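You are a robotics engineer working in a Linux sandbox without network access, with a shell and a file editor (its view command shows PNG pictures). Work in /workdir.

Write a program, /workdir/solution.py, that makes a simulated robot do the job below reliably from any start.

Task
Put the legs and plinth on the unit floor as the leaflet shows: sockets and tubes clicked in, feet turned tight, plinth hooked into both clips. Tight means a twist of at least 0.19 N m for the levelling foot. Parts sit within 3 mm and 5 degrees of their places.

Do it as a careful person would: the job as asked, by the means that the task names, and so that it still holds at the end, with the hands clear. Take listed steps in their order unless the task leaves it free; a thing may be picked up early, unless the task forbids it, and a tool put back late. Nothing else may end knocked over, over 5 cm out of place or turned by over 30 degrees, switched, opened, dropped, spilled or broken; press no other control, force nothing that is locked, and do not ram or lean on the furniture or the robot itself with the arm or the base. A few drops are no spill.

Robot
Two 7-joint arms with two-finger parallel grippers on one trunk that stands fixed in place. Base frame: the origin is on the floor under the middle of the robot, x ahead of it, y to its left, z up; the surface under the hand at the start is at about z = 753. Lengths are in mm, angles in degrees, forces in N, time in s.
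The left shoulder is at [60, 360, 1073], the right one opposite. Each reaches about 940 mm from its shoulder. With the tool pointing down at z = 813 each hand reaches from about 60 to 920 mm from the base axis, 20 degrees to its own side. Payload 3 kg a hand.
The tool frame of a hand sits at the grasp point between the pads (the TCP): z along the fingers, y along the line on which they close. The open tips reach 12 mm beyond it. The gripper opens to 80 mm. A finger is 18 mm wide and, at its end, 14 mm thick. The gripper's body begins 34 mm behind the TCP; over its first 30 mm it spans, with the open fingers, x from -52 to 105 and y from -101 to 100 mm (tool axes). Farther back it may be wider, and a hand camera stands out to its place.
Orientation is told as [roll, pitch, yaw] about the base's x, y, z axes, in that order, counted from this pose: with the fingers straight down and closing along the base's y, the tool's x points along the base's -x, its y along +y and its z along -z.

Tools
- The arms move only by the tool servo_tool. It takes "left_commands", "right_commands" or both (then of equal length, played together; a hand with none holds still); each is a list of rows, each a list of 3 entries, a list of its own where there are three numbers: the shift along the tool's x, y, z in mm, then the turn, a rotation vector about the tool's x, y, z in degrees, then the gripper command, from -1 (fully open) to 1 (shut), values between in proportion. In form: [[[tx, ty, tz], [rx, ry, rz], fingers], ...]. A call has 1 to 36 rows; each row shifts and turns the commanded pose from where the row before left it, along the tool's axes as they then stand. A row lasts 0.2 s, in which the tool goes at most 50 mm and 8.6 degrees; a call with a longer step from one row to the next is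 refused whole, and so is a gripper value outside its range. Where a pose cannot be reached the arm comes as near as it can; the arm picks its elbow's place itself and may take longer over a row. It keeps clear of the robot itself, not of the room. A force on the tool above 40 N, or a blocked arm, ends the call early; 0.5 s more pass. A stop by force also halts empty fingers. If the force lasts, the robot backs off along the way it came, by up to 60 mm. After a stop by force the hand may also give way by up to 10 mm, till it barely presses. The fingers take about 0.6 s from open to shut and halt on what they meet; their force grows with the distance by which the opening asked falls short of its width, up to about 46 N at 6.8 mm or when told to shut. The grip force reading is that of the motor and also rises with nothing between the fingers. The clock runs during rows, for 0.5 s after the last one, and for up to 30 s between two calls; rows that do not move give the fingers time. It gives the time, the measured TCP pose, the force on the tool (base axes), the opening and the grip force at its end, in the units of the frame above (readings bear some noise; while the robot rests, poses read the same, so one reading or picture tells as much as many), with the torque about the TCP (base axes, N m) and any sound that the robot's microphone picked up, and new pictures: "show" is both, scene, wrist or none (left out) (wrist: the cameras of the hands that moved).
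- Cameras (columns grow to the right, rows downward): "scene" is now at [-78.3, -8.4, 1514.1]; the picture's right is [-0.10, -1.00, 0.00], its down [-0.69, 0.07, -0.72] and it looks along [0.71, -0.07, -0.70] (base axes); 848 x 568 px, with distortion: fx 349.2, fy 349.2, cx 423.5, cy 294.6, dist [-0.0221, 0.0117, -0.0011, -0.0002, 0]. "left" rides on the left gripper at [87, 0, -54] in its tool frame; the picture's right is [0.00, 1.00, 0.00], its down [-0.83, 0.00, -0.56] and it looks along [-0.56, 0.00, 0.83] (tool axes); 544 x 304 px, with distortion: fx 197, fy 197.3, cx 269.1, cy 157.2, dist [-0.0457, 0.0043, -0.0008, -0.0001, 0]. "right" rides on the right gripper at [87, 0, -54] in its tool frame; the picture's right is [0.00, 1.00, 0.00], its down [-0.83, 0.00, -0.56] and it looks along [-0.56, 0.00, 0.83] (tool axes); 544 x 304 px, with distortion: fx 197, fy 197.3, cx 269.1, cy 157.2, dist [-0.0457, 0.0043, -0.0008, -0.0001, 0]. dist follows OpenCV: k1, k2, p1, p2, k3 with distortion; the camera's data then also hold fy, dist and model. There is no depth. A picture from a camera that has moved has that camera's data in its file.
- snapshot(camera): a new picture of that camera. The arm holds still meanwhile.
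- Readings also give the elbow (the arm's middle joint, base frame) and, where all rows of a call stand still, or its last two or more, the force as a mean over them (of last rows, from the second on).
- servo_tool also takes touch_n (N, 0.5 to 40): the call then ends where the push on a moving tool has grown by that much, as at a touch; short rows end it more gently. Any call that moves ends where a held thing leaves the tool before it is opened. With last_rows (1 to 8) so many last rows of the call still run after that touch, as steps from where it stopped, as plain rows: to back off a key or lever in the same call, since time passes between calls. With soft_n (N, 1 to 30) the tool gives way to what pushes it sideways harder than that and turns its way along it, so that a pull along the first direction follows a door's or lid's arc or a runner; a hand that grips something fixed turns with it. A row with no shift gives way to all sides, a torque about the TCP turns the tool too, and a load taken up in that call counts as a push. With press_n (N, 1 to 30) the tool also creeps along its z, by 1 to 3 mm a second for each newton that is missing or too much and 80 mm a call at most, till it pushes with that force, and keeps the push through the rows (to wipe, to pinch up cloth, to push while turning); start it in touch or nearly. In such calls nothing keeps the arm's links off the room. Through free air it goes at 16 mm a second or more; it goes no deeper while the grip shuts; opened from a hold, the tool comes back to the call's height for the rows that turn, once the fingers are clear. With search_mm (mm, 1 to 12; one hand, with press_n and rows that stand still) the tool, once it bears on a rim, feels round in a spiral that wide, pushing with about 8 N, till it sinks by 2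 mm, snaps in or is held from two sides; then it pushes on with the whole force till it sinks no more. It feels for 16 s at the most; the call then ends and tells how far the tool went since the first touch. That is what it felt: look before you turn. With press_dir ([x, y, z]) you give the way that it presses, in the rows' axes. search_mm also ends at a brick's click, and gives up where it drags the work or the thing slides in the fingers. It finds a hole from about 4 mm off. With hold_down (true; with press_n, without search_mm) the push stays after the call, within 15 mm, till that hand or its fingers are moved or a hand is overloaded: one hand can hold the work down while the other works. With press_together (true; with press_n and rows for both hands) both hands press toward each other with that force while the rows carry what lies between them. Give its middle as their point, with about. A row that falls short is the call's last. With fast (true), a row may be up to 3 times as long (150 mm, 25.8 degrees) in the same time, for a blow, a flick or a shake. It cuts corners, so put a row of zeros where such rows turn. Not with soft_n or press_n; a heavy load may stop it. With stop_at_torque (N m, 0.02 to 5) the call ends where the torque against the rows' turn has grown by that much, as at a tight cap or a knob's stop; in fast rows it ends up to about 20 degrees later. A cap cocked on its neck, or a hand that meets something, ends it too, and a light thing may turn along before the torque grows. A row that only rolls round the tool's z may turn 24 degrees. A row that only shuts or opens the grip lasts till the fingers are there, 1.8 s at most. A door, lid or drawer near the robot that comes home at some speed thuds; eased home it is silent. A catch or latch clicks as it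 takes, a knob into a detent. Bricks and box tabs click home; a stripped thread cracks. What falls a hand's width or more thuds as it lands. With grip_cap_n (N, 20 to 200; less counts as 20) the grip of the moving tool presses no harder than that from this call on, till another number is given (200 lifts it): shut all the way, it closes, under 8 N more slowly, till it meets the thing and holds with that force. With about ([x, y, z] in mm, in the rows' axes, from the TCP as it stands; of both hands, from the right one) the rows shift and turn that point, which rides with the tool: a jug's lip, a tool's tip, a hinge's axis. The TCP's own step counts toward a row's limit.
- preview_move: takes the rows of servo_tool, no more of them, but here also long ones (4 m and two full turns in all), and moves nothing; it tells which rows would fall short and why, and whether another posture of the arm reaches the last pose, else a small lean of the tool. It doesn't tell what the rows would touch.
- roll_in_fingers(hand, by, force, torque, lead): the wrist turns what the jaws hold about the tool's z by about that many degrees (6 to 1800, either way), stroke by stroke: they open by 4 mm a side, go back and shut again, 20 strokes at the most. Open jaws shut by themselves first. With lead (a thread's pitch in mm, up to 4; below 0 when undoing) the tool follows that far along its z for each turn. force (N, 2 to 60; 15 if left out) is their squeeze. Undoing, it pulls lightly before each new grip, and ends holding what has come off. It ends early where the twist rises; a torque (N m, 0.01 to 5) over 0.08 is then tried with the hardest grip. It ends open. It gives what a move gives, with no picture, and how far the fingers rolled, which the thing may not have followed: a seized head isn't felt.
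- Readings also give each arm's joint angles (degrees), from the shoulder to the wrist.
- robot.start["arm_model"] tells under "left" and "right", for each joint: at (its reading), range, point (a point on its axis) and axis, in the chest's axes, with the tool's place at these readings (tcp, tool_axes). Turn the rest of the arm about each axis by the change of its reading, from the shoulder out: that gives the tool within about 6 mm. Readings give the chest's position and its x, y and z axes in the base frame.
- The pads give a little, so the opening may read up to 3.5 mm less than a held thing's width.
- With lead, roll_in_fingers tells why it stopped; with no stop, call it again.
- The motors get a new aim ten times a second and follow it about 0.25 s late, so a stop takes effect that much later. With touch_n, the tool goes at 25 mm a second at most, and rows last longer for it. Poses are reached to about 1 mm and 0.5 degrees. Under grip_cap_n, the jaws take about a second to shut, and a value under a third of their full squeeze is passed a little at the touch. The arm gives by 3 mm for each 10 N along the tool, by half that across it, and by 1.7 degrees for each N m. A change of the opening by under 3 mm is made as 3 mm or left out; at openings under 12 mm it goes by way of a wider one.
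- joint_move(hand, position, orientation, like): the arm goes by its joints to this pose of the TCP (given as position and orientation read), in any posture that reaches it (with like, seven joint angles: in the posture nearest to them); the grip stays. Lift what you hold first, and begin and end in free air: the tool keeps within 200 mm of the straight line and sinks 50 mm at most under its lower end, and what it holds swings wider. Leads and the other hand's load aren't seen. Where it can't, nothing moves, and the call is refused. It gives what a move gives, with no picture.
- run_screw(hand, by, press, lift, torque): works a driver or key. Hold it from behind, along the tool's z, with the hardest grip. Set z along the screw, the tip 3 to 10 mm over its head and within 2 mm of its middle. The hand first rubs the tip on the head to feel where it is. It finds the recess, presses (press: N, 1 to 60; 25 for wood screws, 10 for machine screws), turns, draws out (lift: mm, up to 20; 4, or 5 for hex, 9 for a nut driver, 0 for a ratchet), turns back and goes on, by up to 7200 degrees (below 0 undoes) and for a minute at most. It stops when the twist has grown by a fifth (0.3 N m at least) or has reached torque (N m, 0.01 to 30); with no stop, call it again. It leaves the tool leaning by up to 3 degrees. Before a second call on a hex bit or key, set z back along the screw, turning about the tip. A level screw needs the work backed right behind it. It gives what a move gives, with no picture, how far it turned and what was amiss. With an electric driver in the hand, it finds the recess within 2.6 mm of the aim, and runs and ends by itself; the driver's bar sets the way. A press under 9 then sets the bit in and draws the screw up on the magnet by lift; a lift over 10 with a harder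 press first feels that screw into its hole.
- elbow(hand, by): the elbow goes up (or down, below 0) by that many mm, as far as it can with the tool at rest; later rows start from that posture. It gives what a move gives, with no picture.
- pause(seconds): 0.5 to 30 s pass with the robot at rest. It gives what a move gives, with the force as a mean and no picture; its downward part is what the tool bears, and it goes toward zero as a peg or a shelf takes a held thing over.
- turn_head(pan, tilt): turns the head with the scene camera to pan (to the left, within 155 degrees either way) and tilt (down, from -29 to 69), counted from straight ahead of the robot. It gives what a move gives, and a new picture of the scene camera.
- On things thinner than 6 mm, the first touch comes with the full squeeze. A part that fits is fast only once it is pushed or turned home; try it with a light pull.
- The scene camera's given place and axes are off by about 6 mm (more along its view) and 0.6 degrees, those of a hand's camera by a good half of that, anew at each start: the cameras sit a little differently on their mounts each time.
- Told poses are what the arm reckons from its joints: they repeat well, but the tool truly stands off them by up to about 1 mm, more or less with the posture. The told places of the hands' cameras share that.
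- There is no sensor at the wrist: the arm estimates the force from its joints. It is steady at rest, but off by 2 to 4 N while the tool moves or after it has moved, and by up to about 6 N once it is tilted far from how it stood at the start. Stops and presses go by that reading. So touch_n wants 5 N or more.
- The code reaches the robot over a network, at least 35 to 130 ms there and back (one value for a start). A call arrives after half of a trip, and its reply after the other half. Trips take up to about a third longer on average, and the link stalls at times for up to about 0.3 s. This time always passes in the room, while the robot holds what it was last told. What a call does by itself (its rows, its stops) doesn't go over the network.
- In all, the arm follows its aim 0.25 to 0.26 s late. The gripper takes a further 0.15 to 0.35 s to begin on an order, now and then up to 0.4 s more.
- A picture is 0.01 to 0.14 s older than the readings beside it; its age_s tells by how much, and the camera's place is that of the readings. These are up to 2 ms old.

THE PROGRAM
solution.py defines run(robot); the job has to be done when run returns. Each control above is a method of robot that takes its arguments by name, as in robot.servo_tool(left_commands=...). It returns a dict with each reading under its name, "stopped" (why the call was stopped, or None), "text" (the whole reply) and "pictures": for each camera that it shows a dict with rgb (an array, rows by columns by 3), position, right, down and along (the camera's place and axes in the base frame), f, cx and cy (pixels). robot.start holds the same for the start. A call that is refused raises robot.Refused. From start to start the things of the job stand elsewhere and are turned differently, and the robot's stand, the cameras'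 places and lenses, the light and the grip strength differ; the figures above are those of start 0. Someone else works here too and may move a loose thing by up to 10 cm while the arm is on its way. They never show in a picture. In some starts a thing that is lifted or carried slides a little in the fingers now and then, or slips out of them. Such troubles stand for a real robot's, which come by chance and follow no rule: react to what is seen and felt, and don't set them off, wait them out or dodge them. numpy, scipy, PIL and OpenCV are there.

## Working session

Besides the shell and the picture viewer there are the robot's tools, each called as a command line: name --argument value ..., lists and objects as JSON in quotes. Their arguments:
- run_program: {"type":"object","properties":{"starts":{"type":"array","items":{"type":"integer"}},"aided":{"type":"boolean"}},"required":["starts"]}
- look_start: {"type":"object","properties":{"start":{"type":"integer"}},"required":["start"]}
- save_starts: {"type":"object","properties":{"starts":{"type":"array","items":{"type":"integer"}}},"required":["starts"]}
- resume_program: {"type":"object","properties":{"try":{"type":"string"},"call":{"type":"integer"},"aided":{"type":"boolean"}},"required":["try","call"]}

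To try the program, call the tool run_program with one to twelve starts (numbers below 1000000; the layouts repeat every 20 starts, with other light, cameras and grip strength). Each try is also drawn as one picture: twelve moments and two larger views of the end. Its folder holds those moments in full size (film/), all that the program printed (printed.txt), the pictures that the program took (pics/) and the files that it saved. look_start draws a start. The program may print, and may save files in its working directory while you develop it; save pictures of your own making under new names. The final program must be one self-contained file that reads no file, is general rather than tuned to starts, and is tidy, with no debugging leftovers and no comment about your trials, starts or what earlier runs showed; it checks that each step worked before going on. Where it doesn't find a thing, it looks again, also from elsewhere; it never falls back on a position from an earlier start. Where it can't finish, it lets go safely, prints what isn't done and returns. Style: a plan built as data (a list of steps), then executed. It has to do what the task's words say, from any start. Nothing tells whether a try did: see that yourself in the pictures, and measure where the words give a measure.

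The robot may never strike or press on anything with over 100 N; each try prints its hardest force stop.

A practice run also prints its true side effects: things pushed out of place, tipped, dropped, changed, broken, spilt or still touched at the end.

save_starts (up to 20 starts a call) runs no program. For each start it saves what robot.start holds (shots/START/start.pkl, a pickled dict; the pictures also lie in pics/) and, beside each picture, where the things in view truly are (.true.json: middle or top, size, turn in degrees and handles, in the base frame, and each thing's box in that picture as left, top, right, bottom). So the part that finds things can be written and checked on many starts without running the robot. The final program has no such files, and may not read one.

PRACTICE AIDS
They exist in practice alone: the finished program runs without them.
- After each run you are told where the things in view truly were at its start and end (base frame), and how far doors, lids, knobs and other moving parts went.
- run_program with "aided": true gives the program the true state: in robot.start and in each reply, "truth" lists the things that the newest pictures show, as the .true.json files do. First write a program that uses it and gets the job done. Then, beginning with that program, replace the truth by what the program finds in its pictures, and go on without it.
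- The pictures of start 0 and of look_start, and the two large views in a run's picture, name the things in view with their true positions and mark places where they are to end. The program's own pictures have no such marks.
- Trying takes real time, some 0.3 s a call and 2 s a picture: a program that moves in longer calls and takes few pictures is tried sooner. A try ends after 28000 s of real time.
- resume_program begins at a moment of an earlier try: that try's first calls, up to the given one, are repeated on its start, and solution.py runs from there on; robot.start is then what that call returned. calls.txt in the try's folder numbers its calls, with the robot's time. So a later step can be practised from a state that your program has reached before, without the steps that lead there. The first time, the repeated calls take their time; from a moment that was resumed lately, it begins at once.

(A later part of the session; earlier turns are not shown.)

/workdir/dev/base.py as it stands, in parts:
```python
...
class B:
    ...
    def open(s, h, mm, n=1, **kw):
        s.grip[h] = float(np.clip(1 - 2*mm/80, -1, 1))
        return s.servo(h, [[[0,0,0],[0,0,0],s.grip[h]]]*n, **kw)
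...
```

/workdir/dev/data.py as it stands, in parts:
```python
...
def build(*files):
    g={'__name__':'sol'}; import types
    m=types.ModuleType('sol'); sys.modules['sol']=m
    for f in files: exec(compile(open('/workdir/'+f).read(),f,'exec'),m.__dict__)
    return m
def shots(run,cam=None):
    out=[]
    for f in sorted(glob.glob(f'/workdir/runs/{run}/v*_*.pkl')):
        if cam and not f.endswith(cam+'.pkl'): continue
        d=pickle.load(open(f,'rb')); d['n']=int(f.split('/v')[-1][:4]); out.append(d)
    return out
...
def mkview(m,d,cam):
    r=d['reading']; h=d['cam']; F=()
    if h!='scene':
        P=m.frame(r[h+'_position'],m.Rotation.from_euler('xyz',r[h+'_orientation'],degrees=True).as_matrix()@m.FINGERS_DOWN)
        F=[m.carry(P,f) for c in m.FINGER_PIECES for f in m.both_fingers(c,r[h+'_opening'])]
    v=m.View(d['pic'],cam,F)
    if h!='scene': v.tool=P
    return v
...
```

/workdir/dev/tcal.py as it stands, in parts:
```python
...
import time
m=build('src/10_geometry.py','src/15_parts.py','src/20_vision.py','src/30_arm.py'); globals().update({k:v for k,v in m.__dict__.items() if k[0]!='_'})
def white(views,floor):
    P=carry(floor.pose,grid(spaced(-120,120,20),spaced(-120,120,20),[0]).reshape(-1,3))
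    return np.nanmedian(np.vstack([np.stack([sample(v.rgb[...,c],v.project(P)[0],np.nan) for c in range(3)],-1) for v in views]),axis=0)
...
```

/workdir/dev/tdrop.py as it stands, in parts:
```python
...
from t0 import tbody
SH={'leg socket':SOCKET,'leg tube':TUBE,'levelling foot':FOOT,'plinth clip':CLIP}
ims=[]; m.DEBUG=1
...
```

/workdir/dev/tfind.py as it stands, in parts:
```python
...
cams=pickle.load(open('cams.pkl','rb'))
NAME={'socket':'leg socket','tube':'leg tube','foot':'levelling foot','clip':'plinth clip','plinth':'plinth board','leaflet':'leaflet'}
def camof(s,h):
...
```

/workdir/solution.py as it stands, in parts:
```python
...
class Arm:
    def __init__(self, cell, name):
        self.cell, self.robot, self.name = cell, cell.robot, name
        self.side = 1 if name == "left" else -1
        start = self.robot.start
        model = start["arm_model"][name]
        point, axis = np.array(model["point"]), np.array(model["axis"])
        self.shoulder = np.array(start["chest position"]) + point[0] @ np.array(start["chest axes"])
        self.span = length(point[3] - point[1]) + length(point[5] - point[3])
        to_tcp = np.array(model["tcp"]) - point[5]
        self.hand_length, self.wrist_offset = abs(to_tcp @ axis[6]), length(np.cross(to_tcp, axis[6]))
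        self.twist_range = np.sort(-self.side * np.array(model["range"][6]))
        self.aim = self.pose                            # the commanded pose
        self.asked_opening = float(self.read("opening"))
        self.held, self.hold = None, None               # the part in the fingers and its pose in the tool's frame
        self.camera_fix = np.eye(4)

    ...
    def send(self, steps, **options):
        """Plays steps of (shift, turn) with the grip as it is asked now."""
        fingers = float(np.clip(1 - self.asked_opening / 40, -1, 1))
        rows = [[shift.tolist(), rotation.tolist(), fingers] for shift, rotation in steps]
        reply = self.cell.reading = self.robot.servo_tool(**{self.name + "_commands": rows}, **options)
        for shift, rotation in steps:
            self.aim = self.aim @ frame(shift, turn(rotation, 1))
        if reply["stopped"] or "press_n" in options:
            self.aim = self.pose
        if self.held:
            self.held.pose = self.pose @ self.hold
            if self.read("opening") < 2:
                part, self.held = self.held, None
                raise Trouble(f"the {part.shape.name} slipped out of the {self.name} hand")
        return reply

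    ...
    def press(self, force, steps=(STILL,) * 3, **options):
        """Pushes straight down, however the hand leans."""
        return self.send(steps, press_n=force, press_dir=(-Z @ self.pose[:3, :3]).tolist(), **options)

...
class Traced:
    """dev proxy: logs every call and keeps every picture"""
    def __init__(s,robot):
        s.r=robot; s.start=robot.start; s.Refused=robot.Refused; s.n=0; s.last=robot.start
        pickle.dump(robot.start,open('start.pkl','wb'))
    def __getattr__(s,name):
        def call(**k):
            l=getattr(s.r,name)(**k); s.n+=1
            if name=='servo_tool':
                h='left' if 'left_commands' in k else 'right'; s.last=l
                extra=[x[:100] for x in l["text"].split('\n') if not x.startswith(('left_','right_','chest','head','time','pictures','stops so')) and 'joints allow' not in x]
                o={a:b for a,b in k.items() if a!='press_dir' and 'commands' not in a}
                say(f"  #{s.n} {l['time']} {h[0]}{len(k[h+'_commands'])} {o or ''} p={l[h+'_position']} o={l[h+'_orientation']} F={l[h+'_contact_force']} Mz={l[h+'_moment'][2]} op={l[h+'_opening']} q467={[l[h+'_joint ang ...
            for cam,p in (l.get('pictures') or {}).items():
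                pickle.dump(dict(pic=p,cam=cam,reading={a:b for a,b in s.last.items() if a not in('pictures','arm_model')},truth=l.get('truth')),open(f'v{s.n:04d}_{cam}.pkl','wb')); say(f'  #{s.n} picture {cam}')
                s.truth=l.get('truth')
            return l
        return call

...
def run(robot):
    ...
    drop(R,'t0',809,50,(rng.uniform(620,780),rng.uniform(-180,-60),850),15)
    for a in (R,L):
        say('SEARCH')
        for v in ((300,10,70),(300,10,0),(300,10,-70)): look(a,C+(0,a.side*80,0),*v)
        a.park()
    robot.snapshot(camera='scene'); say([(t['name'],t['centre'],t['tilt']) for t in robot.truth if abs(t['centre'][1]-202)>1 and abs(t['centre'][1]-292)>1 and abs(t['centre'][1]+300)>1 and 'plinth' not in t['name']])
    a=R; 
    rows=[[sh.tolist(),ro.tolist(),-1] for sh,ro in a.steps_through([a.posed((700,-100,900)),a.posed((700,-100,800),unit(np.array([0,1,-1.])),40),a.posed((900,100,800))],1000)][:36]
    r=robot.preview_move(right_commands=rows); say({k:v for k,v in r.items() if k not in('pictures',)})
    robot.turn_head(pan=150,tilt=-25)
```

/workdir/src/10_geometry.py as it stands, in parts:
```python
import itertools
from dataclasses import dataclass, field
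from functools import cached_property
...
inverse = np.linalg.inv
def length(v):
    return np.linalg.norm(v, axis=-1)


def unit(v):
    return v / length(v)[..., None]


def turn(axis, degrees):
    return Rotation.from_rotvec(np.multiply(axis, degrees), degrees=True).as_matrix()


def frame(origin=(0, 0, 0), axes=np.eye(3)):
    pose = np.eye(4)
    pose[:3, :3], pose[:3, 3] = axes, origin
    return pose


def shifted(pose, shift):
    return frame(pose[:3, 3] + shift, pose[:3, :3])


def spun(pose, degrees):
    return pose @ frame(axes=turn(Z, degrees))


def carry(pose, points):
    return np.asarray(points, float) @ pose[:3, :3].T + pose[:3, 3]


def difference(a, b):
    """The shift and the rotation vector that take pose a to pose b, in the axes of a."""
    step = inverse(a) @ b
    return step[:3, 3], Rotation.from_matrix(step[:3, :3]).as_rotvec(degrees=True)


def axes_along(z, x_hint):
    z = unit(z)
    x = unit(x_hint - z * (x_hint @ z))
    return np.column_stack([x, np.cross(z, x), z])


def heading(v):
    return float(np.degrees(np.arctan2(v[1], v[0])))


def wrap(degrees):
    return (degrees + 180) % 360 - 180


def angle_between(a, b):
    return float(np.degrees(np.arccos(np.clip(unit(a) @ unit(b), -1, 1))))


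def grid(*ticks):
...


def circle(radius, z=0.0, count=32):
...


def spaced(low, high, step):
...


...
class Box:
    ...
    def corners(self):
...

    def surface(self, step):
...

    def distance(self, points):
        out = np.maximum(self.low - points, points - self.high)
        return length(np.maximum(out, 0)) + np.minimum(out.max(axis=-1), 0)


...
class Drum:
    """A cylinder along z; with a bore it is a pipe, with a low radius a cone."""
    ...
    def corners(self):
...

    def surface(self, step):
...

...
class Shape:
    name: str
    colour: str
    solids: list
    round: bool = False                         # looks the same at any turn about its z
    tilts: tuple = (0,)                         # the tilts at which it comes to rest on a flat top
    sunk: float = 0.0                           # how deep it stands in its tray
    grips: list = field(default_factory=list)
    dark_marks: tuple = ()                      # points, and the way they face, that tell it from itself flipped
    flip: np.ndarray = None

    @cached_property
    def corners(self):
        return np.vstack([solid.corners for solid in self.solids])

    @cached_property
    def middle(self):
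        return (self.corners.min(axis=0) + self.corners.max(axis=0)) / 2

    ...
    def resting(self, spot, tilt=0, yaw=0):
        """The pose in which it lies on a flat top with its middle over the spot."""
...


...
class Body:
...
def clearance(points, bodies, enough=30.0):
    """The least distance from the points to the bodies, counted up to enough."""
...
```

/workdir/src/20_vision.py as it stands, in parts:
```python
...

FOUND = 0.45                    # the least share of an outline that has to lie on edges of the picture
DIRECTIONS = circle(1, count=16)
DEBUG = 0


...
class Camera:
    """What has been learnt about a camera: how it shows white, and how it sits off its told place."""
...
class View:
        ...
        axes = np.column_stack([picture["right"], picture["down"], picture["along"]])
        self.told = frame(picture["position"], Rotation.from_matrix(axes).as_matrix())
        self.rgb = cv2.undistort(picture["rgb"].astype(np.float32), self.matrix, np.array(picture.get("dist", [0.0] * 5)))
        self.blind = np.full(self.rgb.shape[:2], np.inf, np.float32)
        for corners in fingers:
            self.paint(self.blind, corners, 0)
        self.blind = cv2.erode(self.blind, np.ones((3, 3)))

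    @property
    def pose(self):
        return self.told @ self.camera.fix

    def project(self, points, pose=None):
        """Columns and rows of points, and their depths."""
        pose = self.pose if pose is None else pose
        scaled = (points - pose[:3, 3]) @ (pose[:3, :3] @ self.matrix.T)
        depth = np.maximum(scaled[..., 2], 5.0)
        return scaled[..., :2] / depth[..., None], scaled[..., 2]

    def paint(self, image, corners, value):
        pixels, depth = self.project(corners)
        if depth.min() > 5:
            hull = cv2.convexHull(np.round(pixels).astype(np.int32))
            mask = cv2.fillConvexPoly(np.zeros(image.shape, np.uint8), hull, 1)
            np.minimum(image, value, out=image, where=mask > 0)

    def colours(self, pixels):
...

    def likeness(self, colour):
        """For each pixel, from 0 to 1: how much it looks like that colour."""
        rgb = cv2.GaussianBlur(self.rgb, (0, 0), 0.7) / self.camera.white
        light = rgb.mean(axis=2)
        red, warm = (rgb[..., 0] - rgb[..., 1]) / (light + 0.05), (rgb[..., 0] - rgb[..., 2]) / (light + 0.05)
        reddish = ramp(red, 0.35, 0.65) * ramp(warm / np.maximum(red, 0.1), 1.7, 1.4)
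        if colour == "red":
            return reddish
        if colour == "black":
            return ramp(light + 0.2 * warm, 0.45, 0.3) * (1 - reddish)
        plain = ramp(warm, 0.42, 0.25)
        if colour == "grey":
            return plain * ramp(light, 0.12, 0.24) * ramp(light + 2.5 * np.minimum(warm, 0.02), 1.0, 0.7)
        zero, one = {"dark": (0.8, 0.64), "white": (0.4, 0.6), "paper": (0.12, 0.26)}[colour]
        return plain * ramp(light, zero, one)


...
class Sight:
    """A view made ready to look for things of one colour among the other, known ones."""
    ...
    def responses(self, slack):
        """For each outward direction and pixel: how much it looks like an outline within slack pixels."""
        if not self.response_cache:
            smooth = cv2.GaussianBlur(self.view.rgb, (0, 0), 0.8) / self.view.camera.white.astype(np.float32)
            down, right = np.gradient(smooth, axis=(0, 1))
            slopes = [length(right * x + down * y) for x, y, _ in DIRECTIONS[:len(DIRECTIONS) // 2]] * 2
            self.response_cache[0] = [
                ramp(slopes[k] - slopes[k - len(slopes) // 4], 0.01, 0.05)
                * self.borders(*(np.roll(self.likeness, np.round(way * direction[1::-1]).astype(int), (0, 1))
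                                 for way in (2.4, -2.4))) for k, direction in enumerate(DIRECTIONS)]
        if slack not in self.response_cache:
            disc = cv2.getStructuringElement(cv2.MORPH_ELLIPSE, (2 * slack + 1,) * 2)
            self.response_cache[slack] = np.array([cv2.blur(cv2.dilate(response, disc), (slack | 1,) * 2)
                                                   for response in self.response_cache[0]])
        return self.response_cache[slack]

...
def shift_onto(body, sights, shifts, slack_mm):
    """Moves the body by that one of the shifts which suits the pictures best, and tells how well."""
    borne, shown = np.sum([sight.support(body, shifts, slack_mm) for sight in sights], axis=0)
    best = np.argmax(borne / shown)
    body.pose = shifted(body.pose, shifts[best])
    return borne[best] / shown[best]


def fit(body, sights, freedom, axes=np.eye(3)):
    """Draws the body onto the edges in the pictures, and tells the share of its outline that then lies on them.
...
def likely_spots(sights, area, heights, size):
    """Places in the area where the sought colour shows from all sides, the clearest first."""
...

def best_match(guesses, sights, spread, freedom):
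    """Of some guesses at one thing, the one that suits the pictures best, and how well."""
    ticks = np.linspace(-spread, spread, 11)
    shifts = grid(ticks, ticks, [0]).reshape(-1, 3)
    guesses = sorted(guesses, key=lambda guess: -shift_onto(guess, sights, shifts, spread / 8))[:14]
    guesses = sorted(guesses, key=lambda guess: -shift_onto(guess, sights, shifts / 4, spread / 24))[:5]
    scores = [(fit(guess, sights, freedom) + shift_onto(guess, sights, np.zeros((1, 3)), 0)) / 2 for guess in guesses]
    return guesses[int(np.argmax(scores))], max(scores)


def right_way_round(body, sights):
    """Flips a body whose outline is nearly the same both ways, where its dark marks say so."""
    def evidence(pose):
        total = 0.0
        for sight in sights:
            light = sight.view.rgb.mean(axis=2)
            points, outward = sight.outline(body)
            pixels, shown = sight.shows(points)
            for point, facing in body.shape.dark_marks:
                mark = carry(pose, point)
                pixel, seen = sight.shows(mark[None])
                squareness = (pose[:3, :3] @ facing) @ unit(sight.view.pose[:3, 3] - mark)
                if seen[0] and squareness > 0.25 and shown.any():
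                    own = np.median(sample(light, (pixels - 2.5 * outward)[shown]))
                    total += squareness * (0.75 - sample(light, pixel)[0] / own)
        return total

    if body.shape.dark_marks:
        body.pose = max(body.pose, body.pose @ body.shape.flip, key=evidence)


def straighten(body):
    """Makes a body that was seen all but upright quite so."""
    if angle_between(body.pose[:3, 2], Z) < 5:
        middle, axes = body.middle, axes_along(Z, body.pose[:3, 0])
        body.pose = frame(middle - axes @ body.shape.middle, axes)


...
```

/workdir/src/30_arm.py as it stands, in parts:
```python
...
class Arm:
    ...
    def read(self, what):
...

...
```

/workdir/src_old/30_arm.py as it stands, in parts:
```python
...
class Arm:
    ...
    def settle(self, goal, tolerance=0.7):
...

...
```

```bash
cd /workdir && python3 - <<'E'
import re
p='src/10_geometry.py'; s=open(p).read()
s=s.replace('''def heading(v):
    return float(np.degrees(np.arctan2(v[1], v[0])))
''','''def heading(v):
    return np.degrees(np.arctan2(v[..., 1], v[..., 0]))
''').replace('''    return float(np.degrees(np.arccos(np.clip(unit(a) @ unit(b), -1, 1))))
''','''    return np.degrees(np.arccos(np.clip(unit(a) @ unit(b), -1, 1)))
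''').replace('''    sunk: float = 0.0                           # how deep it stands in its tray
    grips: list = field(default_factory=list)
''','''    sunk: float = 0.0                           # how deep it stands in its tray
    seat: float = 0.0                           # its height over the unit floor when fitted
    entry: float = 0.0                          # how far above that it first meets what takes it
    grips: list = field(default_factory=list)
''').replace('''    def distance(self, points):
        local = carry(inverse(self.pose), points)
''','''    @property
    def tilt(self):
        return angle_between(self.pose[:3, 2], Z)

    def at(self, pose):
        return Body(self.shape, pose, self.ground)

    def distance(self, points):
        local = carry(inverse(self.pose), points)
''').replace('from dataclasses import dataclass, field','from dataclasses import dataclass, field, replace')
open(p,'w').write(s)
E
cat > src/15_parts.py <<'E'
# ---------------------------------------------------------------------------- the things of the job
# Each part is described as it stands when fitted, with z up and x toward the plinth's side.

FINGERS_DOWN = np.diag([-1.0, 1.0, -1.0])


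@dataclass(eq=False)
class Grip:
    pose: np.ndarray                # of the tool, in the part's frame
    width: float
    opening: float                  # of the fingers on their way in and out
    fits: bool                      # the part can be fitted with this grip, not only laid down anew


def grips(point, width, opening, spins, pitches, fits=True):
    return [Grip(frame(point, turn(Z, spin) @ turn(Y, pitch) @ FINGERS_DOWN), width, opening, fits)
            for spin in spins for pitch in pitches]


ALL_ROUND, UPRIGHT = range(0, 360, 15), range(-30, 31, 10)
SOCKET = Shape("socket", "black", [Drum(7.5, -12, 0), Drum(29, 0, 4), Drum(20.5, 4, 26, bore=16.3)],
               round=True, tilts=(29, 111, 180), sunk=12, seat=0, entry=12,
               grips=grips((0, 0, 25), 41, 56, ALL_ROUND, UPRIGHT)
               + grips((0, 0, 2), 58, 74, ALL_ROUND, (-145, -70, 70, 145), fits=False))
TUBE = Shape("tube", "grey", [Drum(16, 0, 74, bore=10), Drum(19, 33, 36)],
             round=True, tilts=(0, 85, 95, 180), sunk=10, seat=6, entry=20,
             grips=grips((0, 0, 61), 32, 50, ALL_ROUND, UPRIGHT)
             + grips((-2.5, 0, 55), 32, 50, ALL_ROUND, (-48, -42, 42, 48), fits=False)
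             + grips((-2.5, 0, 17), 32, 50, ALL_ROUND, (-135, 135), fits=False),
             dark_marks=[((0, 0, 74), Z)], flip=frame((0, 0, 74), turn(X, 180)))
FOOT = Shape("foot", "black", [Drum(9, 0, 30), Drum(14, 30, 35), Drum(22, 35, 41, low_radius=14), Drum(27.5, 41, 53)],
             round=True, tilts=(0, 66, 180), sunk=15, seat=50.5, entry=29.5,
             grips=grips((0, 0, 50), 54, 72, ALL_ROUND, UPRIGHT)
             + grips((0, 0, 35), 54, 72, ALL_ROUND, (-128, 128), fits=False))
CLIP = Shape("clip", "red", [Drum(20.3, 0, 16, bore=16.5), Box((18, -4.7, 0), (32, 4.7, 16)),
                             Drum(7.5, 0, 16, centre=(38, 0, 0))], seat=42, entry=38,
             grips=grips((0, 0, 17), 40, 56, (-30, -15, 0, 15, 30, 150, 165, 180, 195, 210), (-15, -8, 0, 8, 15))
             + [grip for way in range(90, 271, 30) for grip in
                grips(turn(Z, way) @ (18.4, 0, 17), 5, 24, (way - 90, way + 90), (-15, 0, 15), fits=False)])
PLINTH = Shape("plinth", "grey", [Box((-8, y, 0), (8, y + 74.5, 98)) for y in (-149, -74.5, 0, 74.5)]
               + [Box((-25, y - 5, 45), (-8, y + 5, 70)) for y in (-98, 98)], seat=0, entry=14,
               grips=[grip for y in (-70, 70) for grip in grips((0, y, 90), 16, 40, (-90, 90), (-30, -15, 0, 15, 30))],
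               dark_marks=[((-10, y, 66), -X) for y in (-98, 98)], flip=frame(axes=turn(Z, 180)))
NEEDED = {PLINTH: 1, SOCKET: 4, FOOT: 4, TUBE: 4, CLIP: 2}
PINS = {"front left": (-21, 98, 50), "front right": (-21, -98, 50)}     # on the plinth
EYE = (38, 0, 8)                                                        # on a clip

BOARD = 18                                                              # the thickness of the floor and the trays
FLOOR = Shape("floor", "white", [Box((-150, -150, -BOARD), (150, 150, 0))])
HOLES = {"front right": (72, -98, 0), "back right": (-100, -98, 0), "back left": (-100, 98, 0), "front left": (72, 98, 0)}
HOLE = Shape("hole", "dark", [Drum(8, -0.1, 0)], round=True)
HOLE_PATTERN = Shape("holes", "dark", [Drum(8, -0.1, 0, centre=place) for place in HOLES.values()])
CLAMP = Shape("clamp", "red", [Box((-21, -11, 0), (21, 11, 28))])
LEAFLET = Shape("leaflet", "paper", [Box((0, y, z), (3, y + 140, z + 99)) for y in (-210, -70, 70) for z in (0, 99, 198)],
                tilts=(27,))

E
python3 - <<'E'
p='/workdir/src/20_vision.py'; s=open(p).read()
i=s.index('def best_match'); j=s.index('def right_way_round'); k=s.index('def straighten')
s=s[:i]+'''def best_match(guesses, sights, spread, freedom, axes=np.eye(3)):
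    """Of some guesses at one thing, each up to spread off along the first two axes, the best and how good it is."""
    ticks = np.linspace(-spread, spread, 11)
    shifts = grid(ticks, ticks, [0]).reshape(-1, 3) @ axes.T
    guesses = sorted(guesses, key=lambda guess: -shift_onto(guess, sights, shifts, spread / 8))[:14]
    guesses = sorted(guesses, key=lambda guess: -shift_onto(guess, sights, shifts / 4, spread / 24))[:5]
    scores = [(fit(guess, sights, freedom, axes) + shift_onto(guess, sights, np.zeros((1, 3)), 0)) / 2 for guess in guesses]
    return guesses[int(np.argmax(scores))], max(scores)


'''+s[j:k]+'''def settle(body, sights, levels):
    """Puts a body that was seen close to one of its ways to lie exactly so."""
    shape, middle, axes = body.shape, body.middle, body.pose[:3, :3]
    yaw = heading(axes[:, 2] if shape.round or shape.tilts[0] else axes[:, 0])
    if shape.round:
        axes = turn(Z, yaw) @ turn(Y, body.tilt)
        body.pose = frame(middle - axes @ shape.middle, axes)
    ways = ways_to_lie(shape, middle[:2], levels, [yaw])
    offs = [max(abs(way.middle[2] - middle[2]) / 8, angle_between(way.pose[:3, 2], axes[:, 2]) / 7) for way in ways]
    if min(offs) < 1:
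        way = ways[int(np.argmin(offs))]
        body.pose, body.ground = way.pose, way.ground
        fit(body, sights, SLIDING)


def ways_to_lie(shape, spot, levels, yaws=None):
    """The poses that a loose thing may have at a spot: in its tray, or at rest on a top of one of the levels."""
    ways = [Body(shape, shape.resting((*spot, levels[0] - shape.sunk)), levels[0])] if shape.sunk else []
    for level, tilt in itertools.product(levels, shape.tilts):
        turns = [0] if shape.round and tilt % 180 == 0 else yaws or range(0, 360, 10 if shape.size > 100 else 24)
        ways += [Body(shape, shape.resting((*spot, level), tilt, yaw), level) for yaw in turns]
    return ways


def find(shapes, views, known, area, levels, guesses=()):
    """What the views show of these shapes, all of one colour, in an area or at the guesses; as (quality, body)."""
    sights = [Sight(view, shapes[0].colour, known) for view in views]
    size = shapes[0].size
    heights = np.add.outer(levels, np.ptp(shapes[0].corners[:, 2]) * np.array([0.3, 0.7])).ravel()
    found = [best_match(list(guesses), sights, 6, FREE)] if guesses else []
    for spot in likely_spots(sights, area, heights, size)[:14]:
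        if all(quality < FOUND or body.distance(np.array([*spot, body.middle[2]])) > 5 for body, quality in found):
            ways = [way for shape in shapes for way in ways_to_lie(shape, spot, levels)]
            found.append(best_match(ways, sights, 0.55 * size, FREE))
    kept = []
    for body, quality in sorted(found, key=lambda entry: -entry[1]):
        if quality > FOUND and all(length(body.middle - other.middle) > 0.8 * size for _, other in kept):
            right_way_round(body, sights)
            settle(body, sights, levels)
            kept.append((quality, body))
    return kept


def white_of(views, floor):
    points = carry(floor.pose, grid(spaced(-100, 100, 20), spaced(-100, 100, 20), [0]).reshape(-1, 3))
    return np.nanmedian(np.vstack([view.colours(view.project(points)[0]) for view in views]), axis=0)


def calibrate(views, floor):
    """Corrects the floor's pose and the cameras' mounts together, so that all views agree on the four holes."""
    sights = [Sight(view, "dark", []) for view in views]
    ticks = spaced(-56, 56, 4)
    shifts = grid(ticks, ticks, spaced(-12, 12, 6)).reshape(-1, 3)
    rough = max((Body(HOLE_PATTERN, spun(floor.pose, yaw)) for yaw in (0, 90)),
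                key=lambda pattern: shift_onto(pattern, sights, shifts, 5)).pose
    marks = []
    for sight, place in itertools.product(sights, HOLES.values()):
        hole, quality = best_match([Body(HOLE, rough @ frame(place))], [sight], 10, (3, 3, 0, 0, 0, 0))
        if quality > FOUND:
            marks.append((sight.view, place, sight.view.project(hole.middle)[0]))
    cameras = list(dict.fromkeys(view.camera for view in views))
    if any(sum(view.camera is camera for view, _, _ in marks) < 10 for camera in cameras):
        raise Trouble("the holes of the floor do not show")

    def misses(amounts):
        floor.pose = spun(shifted(rough, amounts[:3]), amounts[3])
        mounts = amounts[4:].reshape(-1, 6)
        for camera, mount in zip(cameras, mounts):
            camera.fix = frame(3 * mount[:3], turn(mount[3:], 0.4))
        return np.r_[np.concatenate([np.arcsinh((view.project(carry(floor.pose, place))[0] - pixel) / 0.4)
                                     for view, place, pixel in marks]), mounts.ravel()]

    solved = least_squares(misses, np.zeros(4 + 6 * len(cameras)))
    if np.median(np.abs(misses(solved.x))) > 1.5:
        raise Trouble("the views do not agree on the holes of the floor")

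    # The holes look the same turned half round; the floor's edges tell the plinth's side, where the margin is wide.
    sights = [Sight(view, "white", []) for view in views]
    half_round = frame(2 * HOLE_PATTERN.middle * (1, 1, 0), turn(Z, 180))
    floor.pose = max(floor.pose, floor.pose @ half_round,
                     key=lambda pose: shift_onto(floor.at(pose), sights, np.zeros((1, 3)), 2))

'''
s=s.replace('''FOUND = 0.45                    # the least share of an outline that has to lie on edges of the picture
DIRECTIONS = circle(1, count=16)
DEBUG = 0
''','''FOUND = 0.55                    # the least share of an outline that has to lie on edges of the picture
CONFIRMED = 0.4                 # the same for a thing that is where it is expected
FREE, SLIDING = (5, 5, 3, 4, 4, 10), (5, 5, 0, 0, 0, 10)        # freedoms of a fit: along and about x, y, z
DIRECTIONS = circle(1, count=16)


class Trouble(Exception):
    """A step did not go as planned."""
''')
s=s.replace("rgb = cv2.GaussianBlur(self.rgb, (0, 0), 0.7) / self.camera.white","rgb = cv2.GaussianBlur(self.rgb, (0, 0), 0.7) / self.camera.white.astype(np.float32)")
s=s.replace("for x, y, _ in DIRECTIONS[:len(DIRECTIONS) // 2]] * 2","for x, y, _ in DIRECTIONS[:len(DIRECTIONS) // 2].tolist()] * 2")
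open(p,'w').write(s)
E
cat > dev/tsurvey.py <<'E'
from data import *
import time
m=build('src/10_geometry.py','src/15_parts.py','src/20_vision.py','src/30_arm.py'); globals().update({k:v for k,v in m.__dict__.items() if k[0]!='_'})
out={}
for s in map(int,sys.argv[1:]):
    t=time.time(); run=f'013_start{s}'; d=shots(run,'scene')[0]
    cam=Camera(); v=mkview(m,d,cam)
    px=v.rgb.reshape(-1,3); lo=px.min(1); cam.white=np.median(px[lo>np.percentile(lo,95)],0)
    F=find([FLOOR],[v],[],((400,-500),(1000,500)),[735]); print(s,[(round(q,2),b.pose[:3,3].round(),round(heading(b.pose[:3,0])),b.tilt.round()) for q,b in F],round(time.time()-t,1))
    floor=F[0][1]; rough=floor.pose[:3,3].copy(); V=[]; cams={}
    for h in('left','right'):
        cams[h]=c=Camera(); W=[mkview(m,x,c) for x in shots(run,h)[:6]]; c.white=white_of(W,floor); V+=W
    calibrate(V,floor); print('   floor',floor.pose[:3,3],heading(floor.pose[:3,0]).round(2),[c.fix[:3,3] for c in cams.values()],round(time.time()-t,1))
    for h,c in cams.items(): out[s,h]=(c.white,c.fix)
    cam.white=white_of([v],floor)
    T=[t for t in d['truth'] if t['name']=='leaflet']
    sights=[Sight(v,'white',[])]; seen,q=best_match([floor.at(floor.pose)],sights,40,(20,20,0,0,0,0))
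    v.told=shifted(v.told,floor.middle-seen.middle)
    Ls=find([LEAFLET],[v],[floor],((850,-500),(1250,500)),[740]); print('   leaflet',[(round(q,2),b.middle.round(),round(heading(b.pose[:3,0])),b.tilt.round()) for q,b in Ls],[(t['centre'],t['yaw'],t['size']) for t in T],round(time.time()-t,1))
pickle.dump(out,open('cams.pkl','wb'))
E
cd dev && python3 tsurvey.py 7 12 13 15 17 18
```

```text
7 [(np.float64(0.83), array([735., -64., 753.]), 90, np.float64(0.0))] 0.4
   floor [719.41 -59.55 758.87] 0.09 [array([ 1.46, -0.08, -3.48]), array([-3.21, -1.68,  1.56])] 2.9
   leaflet [(np.float64(0.62), array([1144.,  -64.,  873.]), 176, np.float64(27.0))] [] 3.7
12 [(np.float64(0.83), array([739., -53., 753.]), 1, np.float64(0.0))] 0.3
   floor [719.64 -60.36 758.37] -0.09 [array([-1.12,  1.23, -1.74]), array([-4.44, -2.33, -2.62])] 3.1
   leaflet [(np.float64(0.71), array([1053., -109.,  864.]), -7, np.float64(22.0))] [] 3.8
13 [(np.float64(0.77), array([718., -65., 753.]), 0, np.float64(0.0))] 0.4
   floor [719.17 -60.69 756.4 ] -0.08 [array([ 4.89,  0.9 , -3.5 ]), array([ 1.56, -0.5 ,  0.84])] 2.8
   leaflet [(np.float64(0.82), array([1023.,  -73.,  873.]), 2, np.float64(27.0))] [] 3.6
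15 [(np.float64(0.77), array([747., -54., 753.]), 0, np.float64(0.0))] 0.3
   floor [719.5  -61.34 756.73] -0.02 [array([-2.79,  3.53, -0.21]), array([-3.49, -0.48,  0.11])] 2.9
   leaflet [(np.float64(0.77), array([1061.,  -47.,  873.]), 13, np.float64(27.0))] [] 3.8
17 [(np.float64(0.82), array([753., -67., 753.]), -180, np.float64(0.0))] 0.3
   floor [720.49 -59.83 757.28] -0.16 [array([ 0.15, -1.47, -3.6 ]), array([-0.4 ,  5.01,  1.99])] 2.9
   leaflet [(np.float64(0.89), array([1032., -100.,  873.]), -3, np.float64(27.0))] [] 3.8
18 [(np.float64(0.78), array([738., -43., 753.]), 0, np.float64(0.0))] 0.4
   floor [720.55 -59.65 758.35] 0.18 [array([-3.29, -0.75,  2.9 ]), array([-1.92, -3.26,  0.79])] 2.7
   leaflet [(np.float64(0.69), array([1139., -167.,  873.]), -177, np.float64(27.0))] [] 3.3
```

```bash
cd /workdir && python3 - <<'E'
p='src/10_geometry.py'; s=open(p).read()
s=s.replace('''    sunk: float = 0.0 ''','''    yaws: range = range(0, 360, 24)             # the headings to try when looking for it
    sunk: float = 0.0 ''')
open(p,'w').write(s)
p='src/20_vision.py'; s=open(p).read()
s=s.replace("yaws or range(0, 360, 10 if shape.size > 100 else 24)","yaws or shape.yaws")
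open(p,'w').write(s)
p='src/15_parts.py'; s=open(p).read()
s=s.replace("for y in (-98, 98)], seat=0, entry=14,","for y in (-98, 98)],\n               yaws=range(0, 360, 10), seat=0, entry=14,")
s=s.replace("(150, 150, 0))])","(150, 150, 0))], yaws=range(-40, 50, 10))")
s=s.replace("tilts=(27,))","tilts=(27,), yaws=range(-40, 50, 10))")
open(p,'w').write(s)
E
cat > src/30_arm.py <<'E'

# ---------------------------------------------------------------------------- the arms

ROW_MM, CARRY_MM, ROW_DEGREES, ROLL_DEGREES, MAX_ROWS = 45.0, 30.0, 8.0, 23.0, 36
STILL = (np.zeros(3), np.zeros(3))
HAND = np.vstack([Box((-20, -102, -110), (20, 102, -34)).surface(17),       # housing
                  Box((-52, -16, -83), (-29, 16, -47)).surface(16),         # box on its back
                  Box((80, -16, -80), (111, 16, -50)).surface(16),          # camera
                  Box((33, -5, -92), (80, 5, -68)).surface(16),             # its stalk
                  circle(46, -110, 16), circle(88, -120, 24)])              # flange and handle
HAND_ROOM = Shape("hand", "white", [Box((-52, -102, -130), (111, 102, -34)), Drum(110, -330, -130)])
PAD, KNUCKLE = Box((-9, 0, -6), (9, 14, 12)), Box((-11, 10, -34), (11, 28, -16))
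FINGER = np.vstack([PAD.surface(7), KNUCKLE.surface(11)])
FINGER_OUTLINES = [PAD.corners,
                   np.vstack([Box((-9, 6, -6), (9, 16, 12)).corners, Box((-11, 10, -40), (11, 40, -22)).corners])]
CAMERA_AT, CLEAR_VIEW = np.array([87, 0, -54]), turn(Y, -24) @ Z            # in the tool's frame


def both_fingers(points, opening):
    one = points + Y * opening / 2
    return [one, one * (1, -1, 1)]


class Arm:
    def __init__(self, cell, name):
        self.cell, self.robot, self.name = cell, cell.robot, name
        self.side = 1 if name == "left" else -1
        start = self.robot.start
        model = start["arm_model"][name]
        point, axis = np.array(model["point"]), np.array(model["axis"])
        self.shoulder = np.array(start["chest position"]) + point[0] @ np.array(start["chest axes"])
        self.span = length(point[3] - point[1]) + length(point[5] - point[3])
        to_tcp = np.array(model["tcp"]) - point[5]
        self.hand_length, self.wrist_offset = abs(to_tcp @ axis[6]), length(np.cross(to_tcp, axis[6]))
        self.twist_range = np.sort(-self.side * np.array(model["range"][6])) + (14, -14)
        self.camera = Camera()
        self.aim = self.pose                            # the commanded pose
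        self.asked_opening = float(self.read("opening"))
        self.held, self.grip = None, None               # the part in the fingers, and how it lies in them
        self.heard = ""

    def read(self, what):
        return np.array(self.cell.reading[f"{self.name}_{what}"], float)

    @property
    def pose(self):
        angles = Rotation.from_euler("xyz", self.read("orientation"), degrees=True)
        return frame(self.read("position"), angles.as_matrix() @ FINGERS_DOWN)

    def look(self):
        picture = self.robot.snapshot(camera=self.name)["pictures"][self.name]
        return View(picture, self.camera, [carry(self.pose, finger) for outline in FINGER_OUTLINES
                                           for finger in both_fingers(outline, self.read("opening"))])

    # -- what the arm can reach; these take one pose or an array of them

    def wrist(self, pose):
        along = pose[..., :3, 2]
        flange = pose[..., :3, 3] - self.hand_length * along
        return flange + self.wrist_offset * unit(np.cross(np.cross(along, self.shoulder - flange), along))

    def spare_reach(self, pose):
        return self.span - length(self.wrist(pose) - self.shoulder)

    def twist(self, pose):
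        """The last joint's angle: how far the tool is turned about its z from camera-toward-shoulder."""
        toward = np.einsum("...i,...ij->...j", self.shoulder - pose[..., :3, 3], pose[..., :3, :3])
        middle = self.twist_range.mean()
        return middle + wrap(-heading(toward) - middle)

    def strain(self, pose):
        """How awkward a pose is; infinite where it is out of reach."""
        lean, twist, spare = angle_between(pose[..., :3, 2], -Z), self.twist(pose), self.spare_reach(pose)
        within = (lean < 55) & (spare > 2) & (twist > self.twist_range[0]) & (twist < self.twist_range[1])
        return np.where(within, (lean / 20) ** 2 + (twist / 100) ** 2 + 30 / (np.abs(spare) + 10), np.inf)

    # -- poses and the room that they take

    def posed(self, position, direction=-Z, twist=0.0):
        position = np.asarray(position, float)
        return spun(frame(position, axes_along(direction, self.shoulder - position)), twist)

    def viewing(self, target, distance, lean, twist):
        """The pose from which the camera has the target in the clear part of its picture."""
        outward = unit((target - self.shoulder) * (1, 1, 0))
        axes = self.posed(target, turn(np.cross(outward, Z), lean) @ -Z, twist)[:3, :3]
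        return frame(target - axes @ (CAMERA_AT + distance * CLEAR_VIEW), axes)

    def room(self, poses, opening, obstacles):
        """The least distance from the hand to the obstacles; the fingers, better known, may come 5 mm closer."""
        hand = np.vstack([np.vstack([carry(pose, HAND), self.wrist(pose) + circle(55, -68, 8)]) for pose in poses])
        fingers = np.vstack([carry(pose, finger) for pose in poses for finger in both_fingers(FINGER, opening)])
        return min(clearance(hand, obstacles), clearance(fingers, obstacles) + 5)

    def crossing(self, start, goal, height):
        """Poses from over start to over goal; the last joint turns the way that it has room for."""
        first, last = self.twist(start), self.twist(goal)
        count = 1 + int(max(length((goal - start)[:2, 3]) / (CARRY_MM - 2),
                            max(length(difference(start, goal)[1]), abs(last - first)) / (ROW_DEGREES - 1)))
        poses = []
        for share in np.linspace(0, 1, count + 1):
            mix = (1 - share) * start + share * goal
            pose = self.posed((*mix[:2, 3], height), mix[:3, 2], (1 - share) * first + share * last)
            inward = unit((self.shoulder - pose[:3, 3]) * (1, 1, 0))
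            poses.append(shifted(pose, 1.1 * max(0.0, -self.spare_reach(pose)) * inward))
        return poses

    def can_reach(self, *goals):
        """Asks the robot whether the arm gets to these poses, one after the other."""
        poses = [self.aim]
        for goal in goals:
            poses += self.crossing(poses[-1], goal, goal[2, 3] + 60)[4::4] + [goal]
        rows = self.rows([difference(a, b) for a, b in zip(poses, poses[1:])])
        return "fall short" not in self.robot.preview_move(**rows)["text"]

    # -- moving

    def rows(self, steps):
        fingers = float(np.clip(1 - self.asked_opening / 40, -1, 1))
        return {self.name + "_commands": [[shift.tolist(), rotation.tolist(), fingers] for shift, rotation in steps]}

    def send(self, steps, **options):
        """Plays steps of (shift, turn) with the grip as it is asked now, and tells why they stopped, if they did."""
        reply = self.cell.reading = self.robot.servo_tool(**self.rows(steps), **options)
        self.heard += str(reply.get("heard", ""))
        for shift, rotation in steps:
            self.aim = self.aim @ frame(shift, turn(rotation, 1))
        if reply["stopped"] or "press_n" in options:
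            self.aim = self.pose
        if self.held:
            self.held.pose = self.pose @ inverse(self.grip.pose)
            if self.read("opening") < min(self.grip.width / 2, self.grip.width - 3):
                part, self.held = self.held, None
                self.cell.lose(part, f"the {part.shape.name} slipped out of the {self.name} hand")
        return reply["stopped"]

    def set_opening(self, opening):
        if opening != self.asked_opening:
            self.asked_opening = opening
            self.send([STILL])

    def steps_through(self, poses, row_mm):
        here, steps = self.aim, []
        for goal in poses:
            shift, rotation = difference(here, goal)
            count = int(np.ceil(max(length(shift) / row_mm, length(rotation) / ROW_DEGREES, 0.1)))
            steps += [(shift @ turn(rotation, k / count) / count, rotation / count) for k in range(count)]
            here = goal
        return steps

    def glide(self, *poses, row_mm=None):
        """Straight lines through free air, and a correction where the last pose was missed."""
        for _ in range(3):
            steps = self.steps_through(poses, row_mm or (CARRY_MM if self.held else ROW_MM)) + [STILL]
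            for first in range(0, len(steps), MAX_ROWS):
                stopped = self.send(steps[first:first + MAX_ROWS])
                if stopped:
                    raise Trouble(f"the {self.name} arm was stopped on its way ({stopped})")
            miss = max(map(length, difference(self.pose, poses[-1])))
            if miss < 1.5:
                return
            self.aim, poses = self.pose, poses[-1:]
        if miss > 3:
            raise Trouble(f"the {self.name} arm does not reach its aim")

    def travel(self, goal):
        """Up, across and down to the goal, as low as the things on the bench allow."""
        start, obstacles = self.aim, self.cell.obstacles(self)
        lowest = max(start[2, 3], goal[2, 3])
        for height in np.arange(lowest, lowest + 300, 10):
            poses = self.crossing(start, goal, height)
            load = [carry(pose @ inverse(self.grip.pose), self.held.shape.surface) for pose in poses] if self.held else []
            if self.room(poses, self.read("opening"), obstacles) > 14 and not (load and clearance(np.vstack(load), obstacles) < 10):
                rise = poses[:1] if height > start[2, 3] + 1 else []
                return self.glide(*rise, *poses[1:-1], *(poses[-1:] if height > goal[2, 3] + 1 else []), goal)
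        raise Trouble(f"there is no free way for the {self.name} arm")

    def park(self):
        rest = self.posed(self.shoulder + (360, self.side * 240, -50))
        if length(self.aim[:3, 3] - rest[:3, 3]) > 30:
            self.travel(rest)

    def look_round(self, target, stations):
        """Views of a spot from stations of (distance, lean, twist), or from as near to them as the arm can get."""
        views = []
        for distance, lean, twist in stations:
            poses = (self.viewing(target, distance + back, lean + more, twist) for back in (0, 60) for more in (0, 15, 30))
            pose = next((pose for pose in poses if self.spare_reach(pose) > 15
                         and self.room([pose], self.read("opening"), self.cell.obstacles(self)) > 25
                         and self.can_reach(pose)), None)
            if pose is not None:
                self.travel(pose)
                views.append(self.look())
        return views

    # -- touching

    def feel(self, depth, force=7):
        """Goes slowly down, by that depth at most, till it touches."""
        self.send(self.steps_through([shifted(self.aim, -depth * Z)], 5.0) + [STILL], touch_n=force)

    def press(self, force, steps=(STILL,) * 3, **options):
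        """Pushes straight down, however the hand leans."""
        return self.send(steps, press_n=force, press_dir=(-Z @ self.pose[:3, :3]).tolist(), **options)

    def ease(self):
        """Takes back a push, so that the hand stays where it is when the fingers open."""
        if self.read("contact_force")[2] > 6:
            self.press(1, (STILL,) * 5)

    def roll(self, degrees, **options):
        count = int(np.ceil(abs(degrees) / ROLL_DEGREES + 1e-6))
        return self.send([(np.zeros(3), Z * degrees / count)] * count + [STILL], **options)

E
cat > src/40_cell.py <<'E'

# ---------------------------------------------------------------------------- what is known of the bench

ROUGH_LEVEL = 753                                   # of the work's top, till the hand cameras have measured it
WORK_AREA = ((350, -600), (1000, 600))
OVER_FLOOR = ((270, 0, -105), (270, 30, -60), (330, 0, 0), (225, 0, 20), (270, 30, 60), (270, 0, 105))
SURVEY = ((300, 10, 70), (300, 10, 0), (300, 10, -70))
SECOND_SURVEY = ((240, 25, -100), (240, 0, 30), (240, 25, 100))
CLOSE_BY = ((190, 10, -60), (190, 10, 60))


def around(spot, reach):
    return spot[:2] - reach, spot[:2] + reach


class Cell:
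    def __init__(self, robot):
        self.robot, self.reading = robot, robot.start
        self.arms = [Arm(self, "left"), Arm(self, "right")]
        self.floor = None
        self.boards, self.fixtures = [], []         # bench, floor and trays; clamps and leaflet
        self.loose, self.lost, self.fitted = [], [], {}
        self.in_work, self.taken_from = None, None  # the part taken last, and where it lay
        self.missed = []                            # tool poses at which a grasp failed
        self.turned = dict.fromkeys(HOLES, 0.0)     # how far each foot has been screwed in

    @property
    def levels(self):
        return [self.floor.pose[2, 3], self.floor.pose[2, 3] - BOARD]

    @property
    def things(self):
        return self.fixtures + self.loose + list(self.fitted.values())

    def other(self, arm):
        return self.arms[1 - self.arms.index(arm)]

    def obstacles(self, arm):
        return [body for body in self.boards + self.things if body is not arm.held] + [Body(HAND_ROOM, self.other(arm).pose)]

    def use(self, arm):
        self.other(arm).park()
        return arm

    def nearest_arm(self, spot):
        return self.use(min(self.arms, key=lambda arm: length(spot - arm.shoulder)))

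    def seat(self, shape, corner):
        if shape is PLINTH:
            return self.floor.pose @ frame(np.add(HOLES["front left"], EYE) - PINS["front left"]) @ frame(Z * (PINS["front left"][2] - EYE[2]))
        return shifted(self.floor.pose @ frame(HOLES[corner]), Z * shape.seat)

    def lose(self, part, how):
        self.loose.remove(part)
        self.lost.append(part)
        raise Trouble(how)

    def add_board(self, low, high):
        self.boards.append(Body(Shape("board", "wood", [Box(tuple(low), tuple(high))]), self.floor.pose))

    # -- looking

    def sights(self, body, views):
        others = [thing for thing in self.things if thing is not body]
        return [Sight(view, body.shape.colour, others) for view in views]

    def measure(self, body, views, spread=6, freedom=SLIDING):
        """The pose in which the views show a body close to where it is thought to be, or None."""
        seen, quality = best_match([body.at(body.pose)], self.sights(body, views), spread, freedom)
        return seen.pose if quality > CONFIRMED else None

    def missing(self, shape):
        return NEEDED[shape] - sum(thing.shape is shape for thing in self.things)

    def take_stock(self, looks):
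        """Adds the missing parts that show best in these looks, each of (views, area)."""
        for shapes in ([PLINTH], [SOCKET, FOOT], [TUBE], [CLIP]):
            shapes = [shape for shape in shapes if self.missing(shape)]
            found = [entry for views, area in looks if shapes and views
                     for entry in find(shapes, views, self.things, area, self.levels, self.half_fitted(shapes))]
            for _, part in sorted(found, key=lambda entry: -entry[0]):
                if self.missing(part.shape) and all(length(part.middle - twin.middle) > 15 for twin in self.loose):
                    self.loose.append(part)

    def half_fitted(self, shapes):
        """Where a lost part would be if it had dropped into the place that it was meant for."""
        return [Body(part.shape, spun(shifted(self.seat(part.shape, corner), Z * rise), yaw), self.levels[0])
                for part in self.lost for corner in HOLES for rise in (2, 7, 12)
                for yaw in ([0] if part.shape.round else part.shape.yaws)
                if part.shape in shapes and (part.shape, corner) not in self.fitted]

    def search(self, spots):
        """Looks for missing parts round each spot in turn, then once more from elsewhere."""
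        spots = [*spots, *carry(self.floor.pose, [(x, y, 0) for x in (-70, 90) for y in (0, 280, -280)])]
        for stations, spot in itertools.product((SURVEY, SECOND_SURVEY), spots):
            if not any(map(self.missing, NEEDED)):
                break
            arm, before = self.nearest_arm(spot), list(self.loose)
            self.take_stock([(arm.look_round(spot, stations), around(spot, 220))])
            for part in [part for part in self.loose if part not in before]:
                self.inspect(part)
        if any(map(self.missing, NEEDED)):
            raise Trouble("cannot find " + " and ".join(f"a {shape.name}" for shape in NEEDED if self.missing(shape)))
        self.lost.clear()

    def inspect(self, part):
        """Takes a close look at a part seen from afar, and strikes it off if it is not there."""
        views = self.nearest_arm(part.middle).look_round(part.middle, CLOSE_BY)
        self.loose.remove(part)
        found = find([part.shape], views, self.things, around(part.middle, 30), self.levels, [part]) if views else [(1, part)]
        for _, seen in found[:1]:
            self.loose.append(seen)
            self.in_work = seen


def find_floor(cell):
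    """Finds the floor roughly from the head, then exactly with the hand cameras; notes what stands round it."""
    for arm in cell.arms:
        arm.park()
    for pan in (0, 30, -30):
        scene = View(cell.robot.turn_head(pan=pan, tilt=45)["pictures"]["scene"], Camera())
        lightness = scene.rgb.min(axis=2)
        scene.camera.white = np.median(scene.rgb[lightness >= np.percentile(lightness, 95)], axis=0)
        found = find([FLOOR], [scene], [], WORK_AREA, [ROUGH_LEVEL - BOARD])
        if found:
            break
    else:
        raise Trouble("cannot find the unit floor")
    floor, views = found[0][1], {}
    scene.camera.white, from_head = white_of([scene], floor), floor.middle
    for arm in cell.arms:
        views[arm] = cell.use(arm).look_round(floor.pose[:3, 3], OVER_FLOOR)
        arm.camera.white = white_of(views[arm], floor)
    calibrate(sum(views.values(), []), floor)
    cell.floor, cell.boards, floor.ground = floor, [floor], floor.pose[2, 3] - BOARD
    cell.add_board((-3000, -3000, -100), (3000, 3000, -BOARD))
    scene.told = shifted(scene.told, floor.middle - from_head)
    leaflets = find([LEAFLET], [scene], [floor], around(floor.middle + 350 * X, 250), [floor.ground])[:1]
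    clamps = find([CLAMP], sum(views.values(), [])[2::3], [], around(floor.middle, 200), [floor.ground])[:2]
    cell.fixtures = [body for _, body in leaflets + clamps]


def find_parts(cell):
    """Each hand looks over its side of the bench; the parts on each side mark out a tray."""
    spots = {arm: cell.floor.pose[:3, 3] + Y * arm.side * 320 for arm in reversed(cell.arms)}
    cell.take_stock([(cell.use(arm).look_round(spot, SURVEY), around(spot, 220)) for arm, spot in spots.items()])
    cell.search([])
    for side in (1, -1):
        corners = [carry(inverse(cell.floor.pose) @ part.pose, part.shape.corners) for part in cell.loose]
        corners = [points for points in corners if side * points[:, 1].mean() > 0]
        if corners:
            cell.add_board((*np.vstack(corners).min(axis=0)[:2] - 20, -BOARD), (*np.vstack(corners).max(axis=0)[:2] + 20, 0))

E
cat > src/50_moves.py <<'E'

# ---------------------------------------------------------------------------- taking and putting

HOVER = 36.0                                        # how high over a part or a place the hand stops to look
FREE_SPOTS = ((-14, 0, 0), (-60, 0, 0), (30, 0, 0), (-14, 45, 0), (-14, -45, 0))    # on the floor, between the legs


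@dataclass
class Move:
    arm: Arm
    part: Body
    grip: Grip
    goal: np.ndarray                                # the pose that the part is taken to


def choose_move(cell, parts, goals, to_fit):
    """The least awkward way to take one of the parts to one of the goals, each of (cost, pose); or None."""
    options = []
    for arm, part in itertools.product(cell.arms, parts):
        if cell.other(arm).held or arm.held not in (None, part):
            continue
        usable = [grip for grip in ([arm.grip] if arm.held else part.shape.grips) if grip.fits or not to_fit]
        holds = np.array([grip.pose for grip in usable]).reshape(-1, 4, 4)
        picks, puts = part.pose @ holds, np.array([pose for _, pose in goals]) @ holds[:, None]
        taking = np.zeros(len(usable)) if arm.held else np.where(np.abs(picks[:, 2, 1]) < 0.2, arm.strain(picks), np.inf)
        costs = taking[:, None] + arm.strain(puts) + [cost for cost, _ in goals]
        options += [(costs[i, j], Move(arm, part, usable[i], goals[j][1])) for i, j in np.argwhere(np.isfinite(costs))]

    roomy = {}

    def has_room(move, pose, bodies):
        key = (move.arm, move.grip.opening, pose.round(1).tobytes())
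        if key not in roomy:
            roomy[key] = move.arm.room([shifted(pose, Z * rise) for rise in (0, 18, 36, 60)], move.grip.opening, bodies) > 7
        return roomy[key]

    previews = 0
    for _, move in sorted(options, key=lambda option: option[0]):
        arm, pick, put = move.arm, move.part.pose @ move.grip.pose, move.goal @ move.grip.pose
        can_take = arm.held or (has_room(move, pick, cell.boards + cell.things)
                                and all(max(map(length, difference(pick, missed))) > 20 for missed in cell.missed))
        if can_take and has_room(move, put, [body for body in cell.boards + cell.things if body is not move.part]):
            in_the_way = [part for part in cell.loose if part is not move.part]
            if clearance(carry(move.goal, move.part.shape.surface), in_the_way) > 2:
                if arm.can_reach(*([] if arm.held else [pick]), put):
                    return move
                previews += 1
                if previews > 60:
                    return None


def rests(cell, shape):
    """Poses on the floor in which a part can wait for a new grip; the more upright the better."""
    return [(tilt / 3 + index / 2 + (0 if shape.round else abs(wrap(yaw)) / 15),
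             shape.resting(spot, tilt, yaw + heading(cell.floor.pose[:3, 0])))
            for index, spot in enumerate(carry(cell.floor.pose, FREE_SPOTS)) for tilt in shape.tilts for yaw in ALL_ROUND]


def take(cell, move):
    """Looks whether the part is still there, grips it and lifts it."""
    arm, part, grip = cell.use(move.arm), move.part, move.grip
    cell.in_work = part
    arm.set_opening(grip.opening)
    arm.travel(shifted(part.pose @ grip.pose, Z * HOVER))
    seen = cell.measure(part, [arm.look()])
    if seen is None or length(part.at(seen).middle - part.middle) > 8:
        cell.lose(part, f"the {part.shape.name} is no longer where it was")
    part.pose = cell.taken_from = seen
    pick = seen @ grip.pose
    cell.missed.append(pick)
    arm.glide(shifted(pick, Z * (HOVER - 8)), pick, row_mm=12)
    arm.set_opening(0)
    if abs(arm.read("opening") - grip.width) > 3.5:
        arm.set_opening(grip.opening)
        cell.lose(part, f"the fingers did not get hold of the {part.shape.name}")
    cell.missed.clear()
    slid = difference(pick, arm.pose)[0] * (1, 0, 1)            # closing fingers leave no error along their own line
    arm.held, arm.grip, part.ground = part, replace(grip, pose=grip.pose @ frame(slid)), -np.inf
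    arm.glide(shifted(arm.aim, Z * HOVER))


def measure_grip(cell, arm, views):
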